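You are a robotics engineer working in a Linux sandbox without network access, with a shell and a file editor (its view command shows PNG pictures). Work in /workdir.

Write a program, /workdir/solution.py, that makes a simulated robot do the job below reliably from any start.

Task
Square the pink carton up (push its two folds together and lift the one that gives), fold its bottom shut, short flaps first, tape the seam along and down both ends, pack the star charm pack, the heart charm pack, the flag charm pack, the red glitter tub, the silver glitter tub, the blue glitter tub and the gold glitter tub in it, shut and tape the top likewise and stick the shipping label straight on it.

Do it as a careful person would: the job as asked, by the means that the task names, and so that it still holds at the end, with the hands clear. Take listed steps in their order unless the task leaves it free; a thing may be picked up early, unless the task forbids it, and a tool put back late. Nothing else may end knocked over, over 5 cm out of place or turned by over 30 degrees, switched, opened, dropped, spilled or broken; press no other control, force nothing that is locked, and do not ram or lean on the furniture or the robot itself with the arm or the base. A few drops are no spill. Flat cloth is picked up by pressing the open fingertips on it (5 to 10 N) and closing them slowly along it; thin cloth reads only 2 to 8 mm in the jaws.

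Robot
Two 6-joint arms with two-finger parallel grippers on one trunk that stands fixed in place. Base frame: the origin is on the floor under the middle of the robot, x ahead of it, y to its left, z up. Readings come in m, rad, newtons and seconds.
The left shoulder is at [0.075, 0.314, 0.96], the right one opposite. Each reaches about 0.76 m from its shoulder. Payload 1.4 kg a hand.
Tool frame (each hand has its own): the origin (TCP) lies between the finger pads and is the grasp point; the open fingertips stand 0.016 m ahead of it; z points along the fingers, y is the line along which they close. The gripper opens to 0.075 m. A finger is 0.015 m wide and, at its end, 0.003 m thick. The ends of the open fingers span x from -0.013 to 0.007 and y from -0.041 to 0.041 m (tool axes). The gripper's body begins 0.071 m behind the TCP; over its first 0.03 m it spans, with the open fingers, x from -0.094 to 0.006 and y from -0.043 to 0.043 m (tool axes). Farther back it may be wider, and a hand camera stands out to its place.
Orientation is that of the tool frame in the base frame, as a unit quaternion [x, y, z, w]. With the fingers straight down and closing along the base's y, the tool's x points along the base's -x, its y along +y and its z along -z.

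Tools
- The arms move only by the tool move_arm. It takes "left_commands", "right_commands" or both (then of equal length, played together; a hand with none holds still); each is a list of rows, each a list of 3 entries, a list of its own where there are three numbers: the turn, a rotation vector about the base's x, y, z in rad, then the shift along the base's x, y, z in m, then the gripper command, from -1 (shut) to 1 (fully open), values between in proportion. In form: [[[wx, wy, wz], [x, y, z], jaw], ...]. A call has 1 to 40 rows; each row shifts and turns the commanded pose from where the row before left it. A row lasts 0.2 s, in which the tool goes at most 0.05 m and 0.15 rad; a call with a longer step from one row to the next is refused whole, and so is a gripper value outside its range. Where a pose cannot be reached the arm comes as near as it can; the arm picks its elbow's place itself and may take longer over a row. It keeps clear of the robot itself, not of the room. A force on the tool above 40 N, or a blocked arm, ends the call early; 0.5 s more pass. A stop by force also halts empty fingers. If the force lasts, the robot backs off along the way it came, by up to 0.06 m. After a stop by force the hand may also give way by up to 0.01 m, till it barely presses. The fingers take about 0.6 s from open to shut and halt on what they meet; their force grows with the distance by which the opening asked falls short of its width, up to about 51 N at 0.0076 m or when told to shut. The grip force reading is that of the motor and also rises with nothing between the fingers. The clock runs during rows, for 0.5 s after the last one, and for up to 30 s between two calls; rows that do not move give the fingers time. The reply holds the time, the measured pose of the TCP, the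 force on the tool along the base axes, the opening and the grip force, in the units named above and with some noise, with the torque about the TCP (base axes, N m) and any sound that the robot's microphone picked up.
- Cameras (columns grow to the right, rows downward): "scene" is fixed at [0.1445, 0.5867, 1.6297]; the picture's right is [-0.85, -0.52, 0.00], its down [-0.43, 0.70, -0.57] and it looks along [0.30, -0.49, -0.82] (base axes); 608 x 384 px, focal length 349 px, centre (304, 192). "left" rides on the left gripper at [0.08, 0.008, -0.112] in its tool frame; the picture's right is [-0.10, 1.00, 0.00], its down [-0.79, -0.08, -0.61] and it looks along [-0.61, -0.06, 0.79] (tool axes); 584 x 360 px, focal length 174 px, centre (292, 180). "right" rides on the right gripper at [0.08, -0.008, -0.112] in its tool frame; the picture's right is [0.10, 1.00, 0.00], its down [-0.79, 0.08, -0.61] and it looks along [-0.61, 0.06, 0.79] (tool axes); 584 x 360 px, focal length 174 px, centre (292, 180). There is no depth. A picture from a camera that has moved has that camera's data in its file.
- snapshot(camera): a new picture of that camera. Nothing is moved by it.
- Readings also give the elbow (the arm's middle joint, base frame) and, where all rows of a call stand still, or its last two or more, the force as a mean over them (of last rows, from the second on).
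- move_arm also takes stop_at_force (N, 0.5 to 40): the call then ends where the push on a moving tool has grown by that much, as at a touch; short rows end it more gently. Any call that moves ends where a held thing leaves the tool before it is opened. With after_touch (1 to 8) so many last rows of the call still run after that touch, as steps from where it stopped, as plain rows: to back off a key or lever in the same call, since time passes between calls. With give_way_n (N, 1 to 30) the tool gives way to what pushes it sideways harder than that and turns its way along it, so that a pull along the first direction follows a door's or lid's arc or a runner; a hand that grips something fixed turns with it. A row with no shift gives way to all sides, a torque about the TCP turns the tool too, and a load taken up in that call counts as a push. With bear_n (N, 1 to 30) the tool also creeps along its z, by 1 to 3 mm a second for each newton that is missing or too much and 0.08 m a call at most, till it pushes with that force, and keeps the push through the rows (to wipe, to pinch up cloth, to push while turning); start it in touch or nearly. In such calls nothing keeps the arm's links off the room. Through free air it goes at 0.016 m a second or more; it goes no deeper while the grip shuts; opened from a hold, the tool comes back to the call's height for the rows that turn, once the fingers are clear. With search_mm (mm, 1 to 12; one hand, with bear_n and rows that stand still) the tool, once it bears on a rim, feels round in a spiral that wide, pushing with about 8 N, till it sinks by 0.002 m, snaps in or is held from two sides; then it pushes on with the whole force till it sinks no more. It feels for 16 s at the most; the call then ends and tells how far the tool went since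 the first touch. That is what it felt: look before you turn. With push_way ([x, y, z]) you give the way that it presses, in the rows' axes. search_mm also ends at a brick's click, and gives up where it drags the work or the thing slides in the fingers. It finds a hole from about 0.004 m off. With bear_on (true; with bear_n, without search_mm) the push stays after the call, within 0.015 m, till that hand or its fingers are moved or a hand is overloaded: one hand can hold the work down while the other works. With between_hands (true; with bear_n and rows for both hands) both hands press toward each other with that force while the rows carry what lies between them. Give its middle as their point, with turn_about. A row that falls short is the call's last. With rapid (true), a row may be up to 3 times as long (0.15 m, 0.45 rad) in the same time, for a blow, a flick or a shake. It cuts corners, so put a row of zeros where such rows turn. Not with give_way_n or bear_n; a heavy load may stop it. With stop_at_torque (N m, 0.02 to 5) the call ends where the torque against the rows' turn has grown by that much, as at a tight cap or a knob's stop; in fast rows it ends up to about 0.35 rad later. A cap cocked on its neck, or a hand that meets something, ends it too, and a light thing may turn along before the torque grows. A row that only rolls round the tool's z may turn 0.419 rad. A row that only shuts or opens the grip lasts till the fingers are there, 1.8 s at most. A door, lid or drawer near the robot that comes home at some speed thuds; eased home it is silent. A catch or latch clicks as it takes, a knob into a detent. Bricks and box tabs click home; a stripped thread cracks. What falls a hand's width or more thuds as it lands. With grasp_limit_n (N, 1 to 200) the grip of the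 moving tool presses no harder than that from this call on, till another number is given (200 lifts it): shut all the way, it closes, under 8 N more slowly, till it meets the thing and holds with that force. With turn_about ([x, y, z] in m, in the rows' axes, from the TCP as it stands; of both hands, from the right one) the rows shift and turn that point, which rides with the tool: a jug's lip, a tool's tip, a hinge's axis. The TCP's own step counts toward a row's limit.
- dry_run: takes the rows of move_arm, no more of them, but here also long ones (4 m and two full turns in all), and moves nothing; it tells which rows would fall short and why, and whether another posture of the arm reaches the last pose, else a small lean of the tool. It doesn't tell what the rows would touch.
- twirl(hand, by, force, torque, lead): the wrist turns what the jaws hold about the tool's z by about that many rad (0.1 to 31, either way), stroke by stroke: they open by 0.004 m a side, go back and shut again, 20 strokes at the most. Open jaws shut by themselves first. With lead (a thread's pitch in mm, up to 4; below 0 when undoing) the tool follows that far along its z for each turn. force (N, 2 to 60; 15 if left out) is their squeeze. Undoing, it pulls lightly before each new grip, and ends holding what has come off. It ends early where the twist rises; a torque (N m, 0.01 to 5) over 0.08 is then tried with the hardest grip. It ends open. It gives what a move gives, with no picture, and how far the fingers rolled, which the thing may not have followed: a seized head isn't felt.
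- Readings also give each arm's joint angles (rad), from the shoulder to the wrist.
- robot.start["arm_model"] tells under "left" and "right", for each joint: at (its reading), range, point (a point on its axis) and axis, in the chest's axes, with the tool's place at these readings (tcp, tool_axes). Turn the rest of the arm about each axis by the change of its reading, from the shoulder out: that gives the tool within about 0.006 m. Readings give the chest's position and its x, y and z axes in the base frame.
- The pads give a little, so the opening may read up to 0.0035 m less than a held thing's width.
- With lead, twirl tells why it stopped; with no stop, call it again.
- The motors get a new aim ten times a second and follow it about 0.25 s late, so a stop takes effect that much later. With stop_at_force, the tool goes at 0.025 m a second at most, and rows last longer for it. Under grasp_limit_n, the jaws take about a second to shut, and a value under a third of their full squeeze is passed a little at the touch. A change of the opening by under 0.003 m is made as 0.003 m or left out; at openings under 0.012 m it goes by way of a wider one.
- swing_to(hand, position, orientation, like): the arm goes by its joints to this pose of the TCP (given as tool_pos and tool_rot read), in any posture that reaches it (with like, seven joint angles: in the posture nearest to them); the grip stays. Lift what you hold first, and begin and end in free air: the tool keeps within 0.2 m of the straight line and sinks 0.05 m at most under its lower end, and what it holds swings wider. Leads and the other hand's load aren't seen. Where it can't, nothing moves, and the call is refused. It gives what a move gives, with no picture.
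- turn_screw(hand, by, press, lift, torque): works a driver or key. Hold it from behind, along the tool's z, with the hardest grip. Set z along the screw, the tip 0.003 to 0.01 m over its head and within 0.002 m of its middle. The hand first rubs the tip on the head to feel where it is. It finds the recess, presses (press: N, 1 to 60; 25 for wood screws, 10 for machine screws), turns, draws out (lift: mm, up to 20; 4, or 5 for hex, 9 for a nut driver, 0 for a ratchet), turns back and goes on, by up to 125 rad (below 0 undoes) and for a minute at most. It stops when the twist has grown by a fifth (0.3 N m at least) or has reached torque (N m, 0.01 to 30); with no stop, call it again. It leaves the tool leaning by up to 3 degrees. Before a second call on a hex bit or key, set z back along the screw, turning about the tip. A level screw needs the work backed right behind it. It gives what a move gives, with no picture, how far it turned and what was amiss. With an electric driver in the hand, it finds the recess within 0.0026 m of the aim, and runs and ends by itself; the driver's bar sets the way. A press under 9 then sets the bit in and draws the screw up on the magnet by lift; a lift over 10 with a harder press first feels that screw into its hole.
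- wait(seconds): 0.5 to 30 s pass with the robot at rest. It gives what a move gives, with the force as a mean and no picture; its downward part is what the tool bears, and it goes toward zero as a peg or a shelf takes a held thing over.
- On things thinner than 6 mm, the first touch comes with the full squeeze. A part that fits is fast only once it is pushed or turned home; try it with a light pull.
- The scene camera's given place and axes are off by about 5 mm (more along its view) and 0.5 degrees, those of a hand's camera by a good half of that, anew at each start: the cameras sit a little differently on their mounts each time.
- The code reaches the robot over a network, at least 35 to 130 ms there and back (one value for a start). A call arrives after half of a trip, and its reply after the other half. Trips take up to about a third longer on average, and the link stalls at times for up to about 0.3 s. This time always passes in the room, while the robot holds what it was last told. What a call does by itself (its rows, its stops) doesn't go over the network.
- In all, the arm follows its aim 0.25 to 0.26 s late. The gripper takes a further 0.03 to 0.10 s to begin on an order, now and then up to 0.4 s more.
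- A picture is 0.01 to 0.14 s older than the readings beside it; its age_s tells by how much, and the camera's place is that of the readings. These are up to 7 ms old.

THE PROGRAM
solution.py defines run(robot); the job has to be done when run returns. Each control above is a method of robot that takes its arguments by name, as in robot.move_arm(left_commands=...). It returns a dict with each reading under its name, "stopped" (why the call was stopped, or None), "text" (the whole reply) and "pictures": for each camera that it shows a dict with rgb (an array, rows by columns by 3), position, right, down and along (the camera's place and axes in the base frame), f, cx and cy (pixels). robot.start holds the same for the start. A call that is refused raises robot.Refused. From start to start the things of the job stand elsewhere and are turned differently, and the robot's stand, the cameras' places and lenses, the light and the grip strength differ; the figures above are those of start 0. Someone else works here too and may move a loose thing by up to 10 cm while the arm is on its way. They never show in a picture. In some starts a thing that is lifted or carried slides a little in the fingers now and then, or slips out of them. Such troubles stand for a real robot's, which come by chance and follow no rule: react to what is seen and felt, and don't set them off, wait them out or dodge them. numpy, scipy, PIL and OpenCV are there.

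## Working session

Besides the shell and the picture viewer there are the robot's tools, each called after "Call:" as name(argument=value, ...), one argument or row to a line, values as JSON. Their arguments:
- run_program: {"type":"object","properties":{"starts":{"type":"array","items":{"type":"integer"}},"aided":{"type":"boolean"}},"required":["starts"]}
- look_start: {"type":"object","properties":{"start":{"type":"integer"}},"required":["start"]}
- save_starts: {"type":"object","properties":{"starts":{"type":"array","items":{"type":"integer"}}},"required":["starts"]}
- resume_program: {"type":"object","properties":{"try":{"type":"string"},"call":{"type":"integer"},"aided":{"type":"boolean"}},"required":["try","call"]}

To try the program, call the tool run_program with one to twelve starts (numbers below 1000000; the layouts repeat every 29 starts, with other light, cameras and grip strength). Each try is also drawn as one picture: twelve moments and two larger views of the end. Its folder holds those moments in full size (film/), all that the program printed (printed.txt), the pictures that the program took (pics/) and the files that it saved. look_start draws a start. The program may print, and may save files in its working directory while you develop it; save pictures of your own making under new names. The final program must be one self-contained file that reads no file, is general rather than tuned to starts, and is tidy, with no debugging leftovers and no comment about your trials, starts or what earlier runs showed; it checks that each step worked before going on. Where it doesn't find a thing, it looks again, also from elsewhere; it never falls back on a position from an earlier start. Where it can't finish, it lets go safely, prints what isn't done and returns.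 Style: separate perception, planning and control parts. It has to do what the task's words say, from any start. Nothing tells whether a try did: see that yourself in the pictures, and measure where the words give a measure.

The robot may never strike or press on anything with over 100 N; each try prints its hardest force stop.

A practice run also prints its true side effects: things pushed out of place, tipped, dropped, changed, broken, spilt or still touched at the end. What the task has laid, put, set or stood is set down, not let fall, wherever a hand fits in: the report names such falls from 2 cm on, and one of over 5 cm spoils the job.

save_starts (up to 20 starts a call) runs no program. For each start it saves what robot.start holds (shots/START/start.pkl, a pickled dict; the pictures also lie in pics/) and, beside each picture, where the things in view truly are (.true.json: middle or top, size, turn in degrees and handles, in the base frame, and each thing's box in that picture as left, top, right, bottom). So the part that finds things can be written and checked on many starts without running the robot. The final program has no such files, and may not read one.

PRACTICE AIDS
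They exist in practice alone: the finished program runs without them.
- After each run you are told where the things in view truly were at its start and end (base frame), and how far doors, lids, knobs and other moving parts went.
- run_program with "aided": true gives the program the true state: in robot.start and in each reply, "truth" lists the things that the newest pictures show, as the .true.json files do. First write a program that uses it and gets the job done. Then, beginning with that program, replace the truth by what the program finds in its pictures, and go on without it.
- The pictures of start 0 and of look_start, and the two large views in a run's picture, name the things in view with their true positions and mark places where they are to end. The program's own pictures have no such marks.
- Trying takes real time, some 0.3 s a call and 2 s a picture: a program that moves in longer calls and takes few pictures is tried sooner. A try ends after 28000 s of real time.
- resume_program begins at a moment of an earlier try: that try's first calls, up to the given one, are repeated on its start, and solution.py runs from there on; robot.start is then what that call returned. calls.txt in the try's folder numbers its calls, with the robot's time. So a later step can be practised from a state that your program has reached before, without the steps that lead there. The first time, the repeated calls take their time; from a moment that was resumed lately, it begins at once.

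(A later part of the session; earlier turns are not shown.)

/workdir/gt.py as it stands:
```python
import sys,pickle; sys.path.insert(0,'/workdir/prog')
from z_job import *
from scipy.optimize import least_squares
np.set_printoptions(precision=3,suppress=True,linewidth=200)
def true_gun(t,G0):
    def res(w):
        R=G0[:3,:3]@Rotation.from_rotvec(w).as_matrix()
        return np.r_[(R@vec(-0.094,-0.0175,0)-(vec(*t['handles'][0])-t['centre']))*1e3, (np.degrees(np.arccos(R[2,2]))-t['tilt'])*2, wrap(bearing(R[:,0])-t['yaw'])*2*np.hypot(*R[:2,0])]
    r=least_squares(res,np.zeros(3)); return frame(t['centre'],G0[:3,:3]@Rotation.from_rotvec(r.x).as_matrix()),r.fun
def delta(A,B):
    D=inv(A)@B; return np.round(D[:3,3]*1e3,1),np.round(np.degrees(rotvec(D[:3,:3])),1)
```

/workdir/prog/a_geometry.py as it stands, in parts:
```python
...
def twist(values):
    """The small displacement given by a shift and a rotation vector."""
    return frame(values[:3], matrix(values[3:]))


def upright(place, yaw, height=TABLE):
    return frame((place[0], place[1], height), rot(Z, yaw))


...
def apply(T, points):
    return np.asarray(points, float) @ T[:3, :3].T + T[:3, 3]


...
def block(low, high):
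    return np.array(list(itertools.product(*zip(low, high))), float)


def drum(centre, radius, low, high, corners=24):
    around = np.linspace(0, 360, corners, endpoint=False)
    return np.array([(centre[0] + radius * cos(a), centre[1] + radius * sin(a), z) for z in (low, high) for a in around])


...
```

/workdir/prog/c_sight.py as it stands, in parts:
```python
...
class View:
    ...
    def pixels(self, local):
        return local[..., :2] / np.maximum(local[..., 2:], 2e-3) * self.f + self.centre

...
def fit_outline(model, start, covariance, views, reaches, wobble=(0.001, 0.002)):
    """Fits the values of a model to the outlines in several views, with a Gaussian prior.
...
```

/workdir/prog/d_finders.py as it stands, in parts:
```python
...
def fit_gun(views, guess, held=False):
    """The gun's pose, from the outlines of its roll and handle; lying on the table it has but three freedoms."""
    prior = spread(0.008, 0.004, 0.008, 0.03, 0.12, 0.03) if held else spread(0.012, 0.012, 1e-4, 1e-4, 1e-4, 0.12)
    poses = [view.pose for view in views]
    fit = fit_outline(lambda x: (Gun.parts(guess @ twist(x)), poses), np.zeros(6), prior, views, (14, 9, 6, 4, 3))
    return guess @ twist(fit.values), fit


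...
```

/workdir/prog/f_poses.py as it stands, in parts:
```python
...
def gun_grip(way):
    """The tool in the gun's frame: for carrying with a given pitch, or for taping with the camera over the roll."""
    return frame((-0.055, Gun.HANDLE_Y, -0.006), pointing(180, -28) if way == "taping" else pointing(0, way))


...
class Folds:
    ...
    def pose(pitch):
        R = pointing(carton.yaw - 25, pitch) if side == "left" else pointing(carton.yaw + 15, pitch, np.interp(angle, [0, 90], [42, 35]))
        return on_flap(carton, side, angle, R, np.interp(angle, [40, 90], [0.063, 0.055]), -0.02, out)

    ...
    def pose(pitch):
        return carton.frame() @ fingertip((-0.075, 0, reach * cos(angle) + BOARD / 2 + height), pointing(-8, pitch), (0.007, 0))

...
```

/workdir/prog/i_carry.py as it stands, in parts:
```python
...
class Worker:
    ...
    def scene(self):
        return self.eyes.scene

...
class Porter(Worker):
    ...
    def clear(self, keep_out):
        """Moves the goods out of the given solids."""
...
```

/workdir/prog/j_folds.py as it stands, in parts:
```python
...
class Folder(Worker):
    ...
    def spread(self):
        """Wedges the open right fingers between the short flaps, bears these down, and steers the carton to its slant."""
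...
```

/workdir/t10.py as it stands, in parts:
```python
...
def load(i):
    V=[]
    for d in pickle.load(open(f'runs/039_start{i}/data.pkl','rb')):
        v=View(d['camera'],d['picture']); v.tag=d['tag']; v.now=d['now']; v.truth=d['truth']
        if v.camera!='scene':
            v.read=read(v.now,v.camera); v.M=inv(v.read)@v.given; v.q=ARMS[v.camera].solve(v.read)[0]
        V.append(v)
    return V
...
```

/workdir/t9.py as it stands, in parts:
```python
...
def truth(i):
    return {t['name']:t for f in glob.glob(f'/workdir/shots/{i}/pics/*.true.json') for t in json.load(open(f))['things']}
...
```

```bash
cd /workdir && cat > t30.py <<'E'
from gt import *
from PIL import Image
V=[pickle.load(open(f'runs/046_start10/v00{k}.pkl','rb')) for k in (2,3,4)]
for v in V: v.rgb=v.rgb.astype(np.float32); v.clear=v.clear.astype(np.float32)
import glob
ck=pickle.load(open(sorted(glob.glob('runs/045_start10/ck_*'))[-1],'rb'))
o=ck['optics']; T=V[2].pose@inv(o.biases['right'].mount)
G0=T@inv(gun_grip('taping')); Gt,r=true_gun(V[0].truth['blue tape gun'],G0); print('truth',delta(G0,Gt),r)
for sel in ([0,1,2],[0],[1],[2],[0,2]):
    G,fit=fit_gun([V[i] for i in sel],G0,held=True); print(sel,delta(G0,G),delta(Gt,G),round(fit.agreement,2),fit.count)
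G,fit=fit_gun(V,Gt,held=True); print('from truth',delta(Gt,G),fit.agreement)
ims=[]
for v in V:
    im=cv2.resize(np.uint8(v.rgb),None,fx=3,fy=3,interpolation=cv2.INTER_CUBIC); allp=[]
    for GG,col in ((Gt,(0,255,0)),(G0,(255,0,0))):
        for parts in Gun.parts(GG).values():
            for p in parts:
                q=apply(inv(v.pose),p); q=q[q[:,2]>0.01]
                px=(v.pixels(q)+0.5)*3-0.5; allp.append(px); cv2.polylines(im,[cv2.convexHull(np.int32(px))],True,col,1)
    c=np.clip(np.median(allp[0],0),[320,320],[im.shape[1]-320,im.shape[0]-320]).astype(int); ims.append(im[c[1]-320:c[1]+320,c[0]-320:c[0]+320])
Image.fromarray(np.hstack(ims)).resize((1500,500)).save('v/a.png')
E
python3 t30.py
```

```text
truth (array([-0.5, -0.6,  6.7]), array([-0.7, -2.4,  0.3])) [-0.117 -0.166 -0.104  0.114 -0.276]
[0, 1, 2] (array([ 1.4, -1.6,  3.9]), array([-0.1, -9.8, -1. ])) (array([ 1.8, -1. , -2.9]), array([ 0.5, -7.4, -1.4])) 0.66 71
[0] (array([-0.5, -1.7,  5.4]), array([ 0.3, -7.2, -0.2])) (array([-0.1, -1.1, -1.3]), array([ 1. , -4.7, -0.5])) 0.6 15
[1] (array([ 5.8, -0.8, -1. ]), array([ 0.1,  1.8, -0.2])) (array([ 6. , -0.2, -8. ]), array([ 0.8,  4.2, -0.4])) 0.13 2
[2] (array([ 1.8, -1.5,  4.1]), array([ -0.4, -10. ,  -1. ])) (array([ 2.2, -0.9, -2.7]), array([ 0.3, -7.6, -1.4])) 0.75 52
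[0, 2] (array([ 1.3, -1.5,  3.8]), array([ -0.1, -10. ,  -0.9])) (array([ 1.7, -0.9, -3. ]), array([ 0.5, -7.6, -1.3])) 0.76 73
from truth (array([ 1.9, -1.1, -2.9]), array([ 0.3, -7.7, -1.3])) 0.6851851851851852
```

View /workdir/v/a.png

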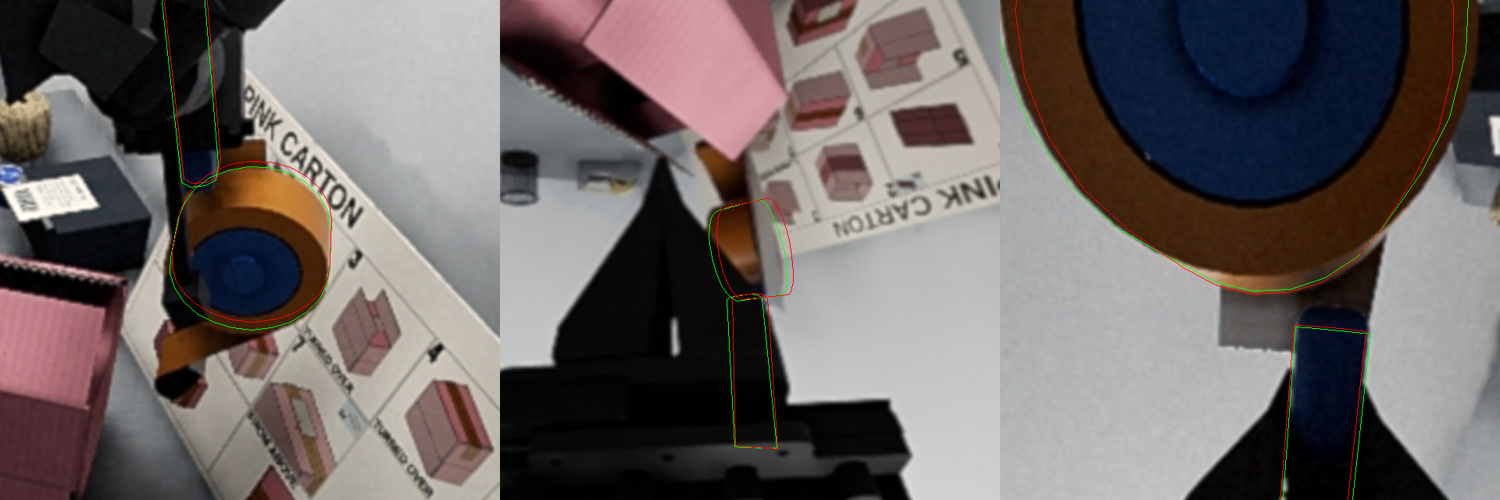

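```bash
cd /workdir && cat > t31.py <<'E'
from gt import *
import glob
from PIL import Image
V=[]
for f in sorted(glob.glob('runs/04[0-6]_start*/v*.pkl')):
    v=pickle.load(open(f,'rb'))
    if v.camera=='right' and 'blue tape gun' in v.truth and ('gun' in v.step or 'tape' in v.step):
        t=v.truth['blue tape gun']
        if np.linalg.norm(v.pose[:3,3]-t['centre'])<0.3:
            v.rgb=v.rgb.astype(np.float32); v.clear=v.clear.astype(np.float32); v.f_=f; V.append(v); print(f,t['centre'],t['tilt'])
Gs=[]
for v in V:
    t=v.truth['blue tape gun']
    if t['tilt']<3: Gs.append(upright(t['centre'][:2],t['yaw'],Gun.HEIGHT))
    else:
        ck=pickle.load(open(sorted(glob.glob('runs/045_start10/ck_*'))[-1],'rb')); o=ck['optics']
        Gs.append(true_gun(t,v.pose@inv(o.biases['right'].mount)@inv(gun_grip('taping')))[0])
def parts(p):
    hub=vec(p[0],p[1],0)
    return {'orange':[drum(hub,p[2],p[3],p[4])],'blue':[drum(hub,p[5],p[6]-0.0005,p[6]),Gun.HANDLE]}
p0=vec(0.036,0.0115,0.052,-0.0245,0.0245,0.037,0.026)
poses=[inv(G)@v.pose for G,v in zip(Gs,V)]
fit=fit_outline(lambda p:(parts(p),poses),p0,spread([0.005]*7),V,(14,9,6,4,3,3),wobble=(0.002,0.012))
print(fit.values*1e3,np.sqrt(np.diag(fit.covariance))*1e3,fit.agreement,fit.count)
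pickle.dump((V,Gs),open('/tmp/gunviews.pkl','wb'))
E
python3 t31.py; grep -n "def drum" -A6 prog/*.py
```

```text
runs/040_start10/v021.pkl [0.544, -0.526, 0.769] 0
runs/040_start10/v022.pkl [0.427, -0.642, 0.769] 0
runs/040_start19/v021.pkl [0.532, -0.579, 0.769] 0
runs/040_start19/v022.pkl [0.414, -0.693, 0.769] 0
runs/040_start6/v021.pkl [0.444, -0.576, 0.769] 0
runs/040_start6/v022.pkl [0.312, -0.688, 0.769] 0
runs/046_start10/v001.pkl [0.427, -0.642, 0.769] 0
runs/046_start10/v004.pkl [0.65, -0.235, 1.068] 87
[ 34.31    9.202  53.396 -27.433  23.095  36.102  22.944] [0.793 0.481 0.591 0.982 0.875 0.392 0.727] 0.6814562002275313 599
prog/a_geometry.py:119:def drum(centre, radius, low, high, corners=24):
prog/a_geometry.py-120-    around = np.linspace(0, 360, corners, endpoint=False)
prog/a_geometry.py-121-    return np.array([(centre[0] + radius * cos(a), centre[1] + radius * sin(a), z) for z in (low, high) for a in around])
prog/a_geometry.py-122-
prog/a_geometry.py-123-
prog/a_geometry.py-124-class Arm:
prog/a_geometry.py-125-    """Closed-form kinematics of one arm; joint values as the robot reads them, without the fixed third."""
```

```bash
cd /workdir && cat > t32.py <<'E'
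from gt import *
from PIL import Image
V,Gs=pickle.load(open('/tmp/gunviews.pkl','rb'))
def parts(p):
    hub=vec(p[0],p[1],0)
    return {'orange':[drum(hub,p[2],p[3],p[4],36)],'blue':[drum(hub,p[5],p[6]-0.0005,p[6],36),Gun.HANDLE]}
p=vec(34.3,9.2,53.4,-27.4,23.1,36.1,23)/1e3
ims=[]
for v,G in list(zip(V,Gs))[::2]+[(V[-1],Gs[-1]),(V[1],Gs[1])]:
    P=lambda x:{c:[apply(G@twist(x),q) for q in ps] for c,ps in parts(p).items()}
    fit=fit_outline(lambda x:(P(x),[v.pose]),np.zeros(6),spread([0.004]*3,[0.02]*3),[v],(14,9,6,4,3))
    print(fit.values*[1e3,1e3,1e3,57,57,57],fit.agreement,fit.count)
    im=cv2.resize(np.uint8(255*(v.rgb/255)**0.7),None,fx=2,fy=2,interpolation=cv2.INTER_CUBIC)
    for ps in P(fit.values).values():
        for q in ps:
            q=apply(inv(v.pose),q); q=q[q[:,2]>0.01]; px=(v.pixels(q)+0.5)*2-0.5; cv2.polylines(im,[cv2.convexHull(np.int32(px))],True,(0,255,0),1)
    ims.append(im[0:500,330:830])
Image.fromarray(np.vstack([np.hstack(ims[:3]),np.hstack(ims[3:])])).save('v/a.png')
E
python3 t32.py
```

```text
[ 1.26   0.627 -0.594  0.108 -0.621 -0.085] 0.7456140350877193 85
[ 6.017 -0.052 -2.943 -0.023 -0.632  0.567] 0.7090909090909091 78
[ 5.021  1.464 -1.251  0.221 -0.883  0.386] 0.7027027027027027 78
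[ 3.944  1.74  -2.497  1.283 -1.459  0.128] 0.6015037593984962 80
[ 3.146  0.619 -1.311 -0.149 -0.968 -0.16 ] 0.7181818181818181 79
[ 0.955  1.154  2.127 -0.224 -0.366 -0.348] 0.7545454545454545 83
```

View /workdir/v/a.png

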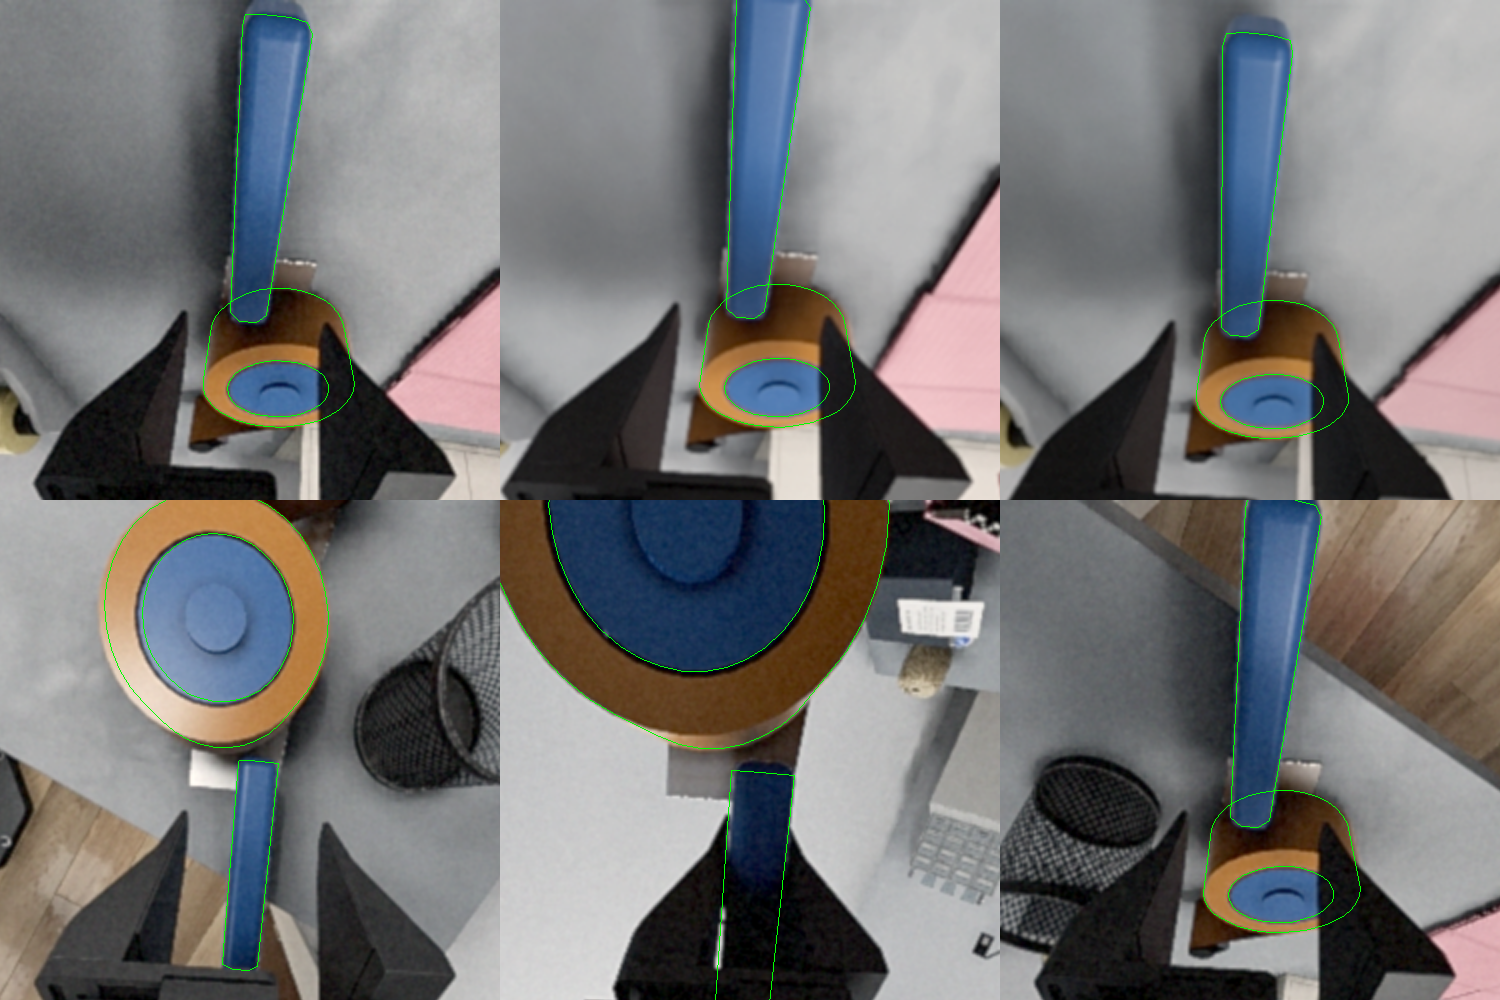

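```bash
cd /workdir && cat > t33.py <<'E'
from gt import *
V,Gs=pickle.load(open('/tmp/gunviews.pkl','rb'))
def parts(p):
    hub=vec(p[0],p[1],0)
    return {'orange':[drum(hub,p[2],p[3],p[4])],'blue':[drum(hub,p[5],p[4]-0.0005,p[4]),np.vstack([block((p[6], -0.017 - y, -z), (p[7], -0.017 + y, z)) for y, z in ((0.011, 0.01), (0.005, 0.016))])]}
p0=vec(0.037,0.0102,0.0534,-0.0274,0.0231,0.0361,-0.155,-0.024)
poses=[inv(G)@v.pose for G,v in zip(Gs,V)]
for k in range(2):
    fit=fit_outline(lambda p:(parts(p),poses),p0,spread([0.005]*8),V,(14,9,6,4,3,3),wobble=(0.002,0.012)); p0=fit.values
    print(fit.values*1e3,np.sqrt(np.diag(fit.covariance))*1e3,fit.agreement,fit.count)
E
python3 t33.py; grep -n "ROLL\b" prog/*.py; grep -n "def hold_shut" -A14 prog/j_folds.py; grep -n "def astride" -A16 prog/f_poses.py
```

```text
[  39.346    9.492   54.145  -28.35    22.92    36.675 -150.841  -23.529] [1.43  0.498 0.602 1.025 0.756 0.422 0.965 1.058] 0.6792237442922374 595
[  39.618    9.62    54.257  -28.203   22.867   36.75  -150.638  -23.459] [1.431 0.493 0.602 1.014 0.763 0.423 0.963 1.057] 0.6810933940774487 598
prog/b_things.py:161:ROLL = Kind("tape roll", 0.053, 0.051, disc, ((0.01, 0.027, "blue"), (0.036, 0.048, "orange"), (0.049, 0.053, "edge")))
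prog/b_things.py:188:    ROLL = drum(HUB, 0.052, -0.0245, 0.0245)
prog/b_things.py:193:        return {"orange": [apply(G, cls.ROLL)], "blue": [apply(G, cls.HANDLE)]}
prog/d_finders.py:158:    roll, score = find_thing(views, ROLL, low, high)
151:    def hold_shut(self):
152-        """Shuts both long flaps with the left fingers, which stay on them."""
153-        rig, carton = self.rig, self.scene.carton
154-        start = min(carton.angle("left"), carton.angle("right"))
155-        self.go({"left": astride(carton, start, 0.04)[0]}, OPEN)
156-        rig.track({"left": astride(carton, start, 0.008)[0]}, speed=0.1)
157-        for angle in (55, 68, 80, 91):
158-            pose, opening = astride(carton, angle)
159-            rig.track({"left": (pose, jaw_for(opening), -11 * ramp(angle, start, 90) * Z)}, speed=0.05)
160-        self.scene.carton = carton.folded(left=90, right=90, near=90, far=90)
315:def astride(carton, angle, height=0.0):
316-    """The left hand's pose and opening when its fingertips bear on both long flaps near their near ends."""
317-    span = SHORT + BOARD * (1 + cos(angle))
318-    opening = min(0.075, span - 2 * 0.057 * sin(angle))
319-    reach = min(FLAP, (span - opening) / 2 / sin(angle))
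320-
321-    def pose(pitch):
322-        return carton.frame() @ fingertip((-0.075, 0, reach * cos(angle) + BOARD / 2 + height), pointing(-8, pitch), (0.007, 0))
323-
324-    return pose(least_pitch("left", pose, 37)), opening
325-
326-
327-def steadying(carton, height=0.0):
328-    """The left hand's shut fingertips on the shut end, beside the tape's way."""
329-    def pose(pitch):
330-        return carton.frame() @ touching(vec(-0.04, 0.055, BOARD / 2 + height), Z, pointing(-45, pitch, 0, -40))
331-
```

```bash
cd /workdir && cut -c1-235 runs/032_start6/printed.txt | tail -32; cut -c1-235 runs/036_start6/printed.txt | grep -v "gun est" | tail -28
```

```text
resumed True
{'c': array([ 0.4042, -0.1398]), 'yaw': 0.0, 'shear': 2.4000000000000057, 'rim': 0.917}
[225.2] side   l(343,-133,932) e(4,4,-4) F(2,0,6) T(0.8,1.5,2.4,1.3,-0.6,0.3) r(528,-365,1133) e(1,-1,-4) F(5,-4,-2) T(0.5,-4.1,4.3,-0.8,-1.0,0.2) | C[0.401, -0.064, 0.866] y-180 t90 bbf=90 bw=88 fbf=86 rbf=90 rw=92
      gun est [ 0.56  -0.393  1.087] true [0.559, -0.391, 1.088] -32.0 88 roller [ 168. -266.   18.]
[229.2] ready  l(343,-133,932) e(4,4,-4) F(3,1,6) T(0.7,1.4,2.6,1.3,-0.7,0.2) r(545,-131,1072) e(-2,0,-4) F(-7,3,-6) T(-0.3,5.5,-16.1,0.5,-0.8,-0.2) | C[0.4, -0.064, 0.866] y-180 t90 bbf=90 bw=88 fbf=86 rbf=90 rw=92
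      gun est [ 0.571 -0.14   1.015] true [0.57, -0.139, 1.02] -8.0 89 roller [135.  -2. -51.]
     {'heard': 'rip'}
[230.4] p0     l(337,-134,931) e(-2,2,-5) F(1,0,8) T(0.2,1.7,2.1,1.1,-0.3,0.2) r(541,-132,1065) e(-1,0,-10) F(12,-3,-4) T(0.3,3.2,-14.3,1.4,-0.9,0.3) | C[0.394, -0.066, 0.866] y179 t90 bbf=90 bw=88 fbf=88 rbf=90 rw=92
      gun est [ 0.562 -0.14   1.007] true [0.564, -0.141, 1.011] -16.0 89 roller [113.  -2. -57.]
   T blue tape gun {'centre': [0.564, -0.141, 1.011], 'yaw': -16.0, 'tilt': 89}
[233.5] p3     l(336,-134,931) e(-3,3,-5) F(0,1,6) T(0.3,1.4,3.3,1.0,-0.2,0.2) r(514,-131,1123) e(0,0,-2) F(10,-1,-2) T(0.5,-8.3,9.2,-0.3,-0.9,0.3) | C[0.393, -0.067, 0.866] y179 t90 bbf=90 bw=88 fbf=89 rbf=90 rw=92
      gun est [ 0.541 -0.14   1.067] true [0.541, -0.141, 1.071] -4.0 89 roller [111.  -1.  -0.]
   T blue tape gun {'centre': [0.541, -0.141, 1.071], 'yaw': -4.0, 'tilt': 89}
     {'the left forearm leant on something, up to 6 N': ''}
     {'the left forearm leant on something, up to 29 N': '', 'heard': 'rip'}
[239.5] p7     l(332,-134,931) e(-7,2,-5) F(-2,0,17) T(-4.1,1.8,3.2,0.9,-0.5,0.2) r(412,-136,1102) e(24,-4,13) F(26,-3,20) T(3.5,-1.1,8.4,1.2,-0.9,-2.7) | C[0.387, -0.069, 0.868] y179 t90 bbf=90 bw=88 fbf=89 lbf=90 rbf=90 rw=92
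      gun est [ 0.463 -0.149  1.068] true [0.459, -0.151, 1.07] -2.0 91 roller [113. -13.   8.]
   T blue tape gun {'centre': [0.459, -0.151, 1.07], 'yaw': -2.0, 'tilt': 91}
STOP stopped in row 3 (right hand): the force on the tool passed its limit at 45 N (the reading []
     {'the left forearm leant on something, up to 37 N': '', 'hardest press of base, trunk or arm so far': '37 N'}
STOP stopped in row 8 (right hand): the force on the tool passed its limit at 43 N (the reading []
     {'the left forearm leant on something, up to 36 N': '', 'hardest press of base, trunk or arm so far': '37 N'}
[242.8] p9     l(330,-137,933) e(0,0,0) F(0,-2,4) T(0.0,0.0,0.0,0.0,0.0,0.0) r(412,-147,1104) e(0,0,0) F(2,-1,2) T(0.0,0.0,0.0,0.0,0.0,0.0) | C[0.387, -0.073, 0.867] y177 t90 bbf=90 bw=88 fbf=89 lbf=90 rbf=90 rw=92
      gun est [ 0.459 -0.17   1.07 ] true [0.456, -0.166, 1.068] -9.0 93 roller [107. -48.  10.]
   T blue tape gun {'centre': [0.456, -0.166, 1.068], 'yaw': -9.0, 'tilt': 93}
                                                                                                                                                                                                                                           
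resumed True
[271.5] away   r(181,-126,1041) e(2,1,-2) F(0,1,-8) T(-3.7,3.4,-5.2,-0.1,-0.8,-0.3) | C[0.47, -0.068, 0.866] y178 t90 bbf=90 fbf=89 rbf=90 rw=91
[272.6] up     r(188,-128,1051) e(1,-1,-3) F(-2,3,-6) T(0.1,3.2,-3.7,-0.9,-0.6,-0.3) | C[0.47, -0.068, 0.866] y178 t90 bbf=90 fbf=89 rbf=90 rw=91
[273.6] q0     r(200,-128,1049) e(1,0,-2) F(-1,1,-5) T(-0.4,1.7,-1.9,-1.2,-0.5,-0.3) | C[0.471, -0.068, 0.866] y178 t90 bbf=90 fbf=89 rbf=90 rw=91
[274.6] q1     r(207,-128,1038) e(2,-1,1) F(-1,0,-2) T(0.7,-0.0,3.0,-1.5,-0.5,-0.1) | C[0.477, -0.068, 0.866] y178 t90 bbf=90 fbf=89 ftf=7 rbf=90 rw=91
[275.6] q2     r(213,-128,1023) e(1,0,-1) F(0,-1,-2) T(0.1,-0.5,2.5,-1.5,-0.5,-0.1) | C[0.482, -0.068, 0.866] y178 t90 bbf=90 fbf=89 ftf=7 rbf=90 rw=91
[276.6] q3     r(217,-128,1010) e(0,0,-2) F(-1,-2,-2) T(-1.1,0.9,-0.2,-1.3,-0.5,-0.1) | C[0.488, -0.068, 0.866] y178 t90 bbf=90 fbf=89 ftf=7 rbf=90 rw=91
[278.1] th42   r(240,-129,1032) e(2,0,1) F(-3,2,-6) T(-1.2,2.0,-1.9,-0.5,-0.5,-0.3) | C[0.492, -0.07, 0.866] y179 t90 bbf=90 fbf=89 rbf=90 rw=91
[279.5] th50   r(264,-129,1047) e(2,1,0) F(-2,2,-5) T(-2.5,1.3,-4.4,0.1,-0.6,-0.4) | C[0.492, -0.07, 0.866] y179 t90 bbf=90 fbf=89 rbf=90 rw=91
     {'heard': 'snap'}
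[281.1] th58   r(290,-131,1061) e(2,-1,0) F(-3,2,-6) T(-0.4,1.7,-1.9,-0.3,-0.7,-0.4) | C[0.493, -0.07, 0.866] y179 t90 bbf=90 fbf=89 rbf=90 rw=91
[282.6] th66   r(316,-130,1069) e(0,1,0) F(1,-1,-3) T(-1.8,0.8,-1.0,-0.4,-0.7,-0.3) | C[0.499, -0.068, 0.866] y178 t90 bbf=90 fbf=89 rbf=90 rw=91
[285.0] away   r(254,-129,1063) e(3,0,0) F(3,0,-4) T(-0.7,-2.2,1.2,-0.3,-0.7,-0.3) | C[0.499, -0.068, 0.866] y178 t90 bbf=90 fbf=89 rbf=90 rw=91
[288.2] away   r(241,-129,1142) e(0,0,-1) F(-3,2,-7) T(-0.0,1.0,-2.5,-0.2,-0.7,-0.3) | C[0.499, -0.068, 0.866] y178 t90 bbf=90 fbf=89 rbf=90 rw=91
                                                                                                                                                                                                                                           
```

```bash
cd /workdir && ls runs/036_start6/film runs/036_start6/pics | tr '\n' ' '; python3 -c "
from PIL import Image
a=Image.open('runs/036_start6/film.png').convert('RGB'); print(a.size)
import glob
f=sorted(glob.glob('runs/036_start6/film/*.png'))[-1]; g=sorted(glob.glob('runs/036_start6/pics/*scene.png'))[-1]
b=Image.open(f).convert('RGB').crop((220,80,460,280)).resize((720,600),Image.LANCZOS); c=Image.open(g).convert('RGB').crop((200,70,440,270)).resize((720,600),Image.LANCZOS)
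W=Image.new('RGB',(1440,600));W.paste(b,(0,0));W.paste(c,(720,0));W.save('v/a.png')"
```

```text
runs/036_start6/film: 00_245s.png 01_245s.png 02_260s.png 03_260s.png 04_260s.png 05_274s.png 06_274s.png 07_288s.png 08_288s.png 09_288s.png 10_288s.png 11_288s.png  runs/036_start6/pics: 299_left.json 299_left.png 301_left.json 301_left.png 306_left.json 306_left.png 309_left.json 309_left.png 312_left.json 312_left.png 315_left.json 315_left.png 317_left.json 317_left.png 320_left.json 320_left.png (1280, 1000)Traceback (most recent call last):
  File "<string>", line 5, in <module>
    f=sorted(glob.glob('runs/036_start6/film/*.png'))[-1]; g=sorted(glob.glob('runs/036_start6/pics/*scene.png'))[-1]
                                                             ~~~~~~~~~~~~~~~~~~~~~~~~~~~~~~~~~~~~~~~~~~~~~~~~~~~~^^^^
IndexError: list index out of range
```

View /workdir/v/a.png

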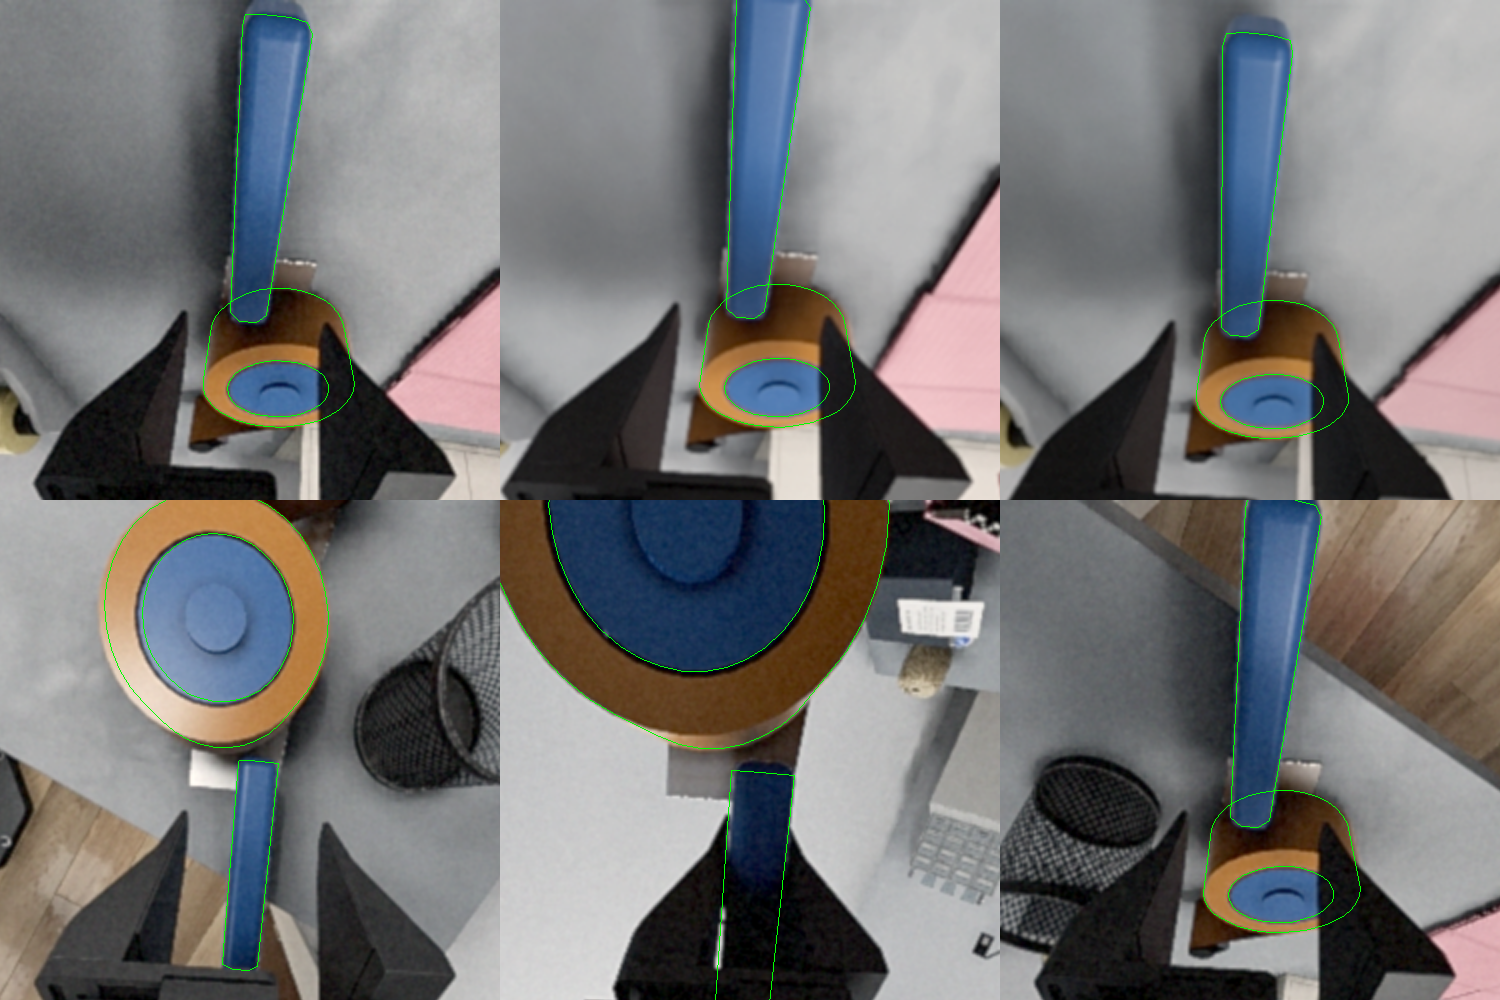

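```bash
cd /workdir && python3 -c "
from PIL import Image
import glob
fs=[sorted(glob.glob('runs/036_start6/film/*.png'))[-1]]+sorted(glob.glob('runs/038_start6/film/*.png'))[2::2]
W=Image.new('RGB',(1500,840))
for i,f in enumerate(fs[:6]): W.paste(Image.open(f).convert('RGB').crop((200,60,460,280)).resize((500,420),Image.LANCZOS),(500*(i%3),420*(i//3)))
W.save('v/a.png')"
```

```text
(no output)
```

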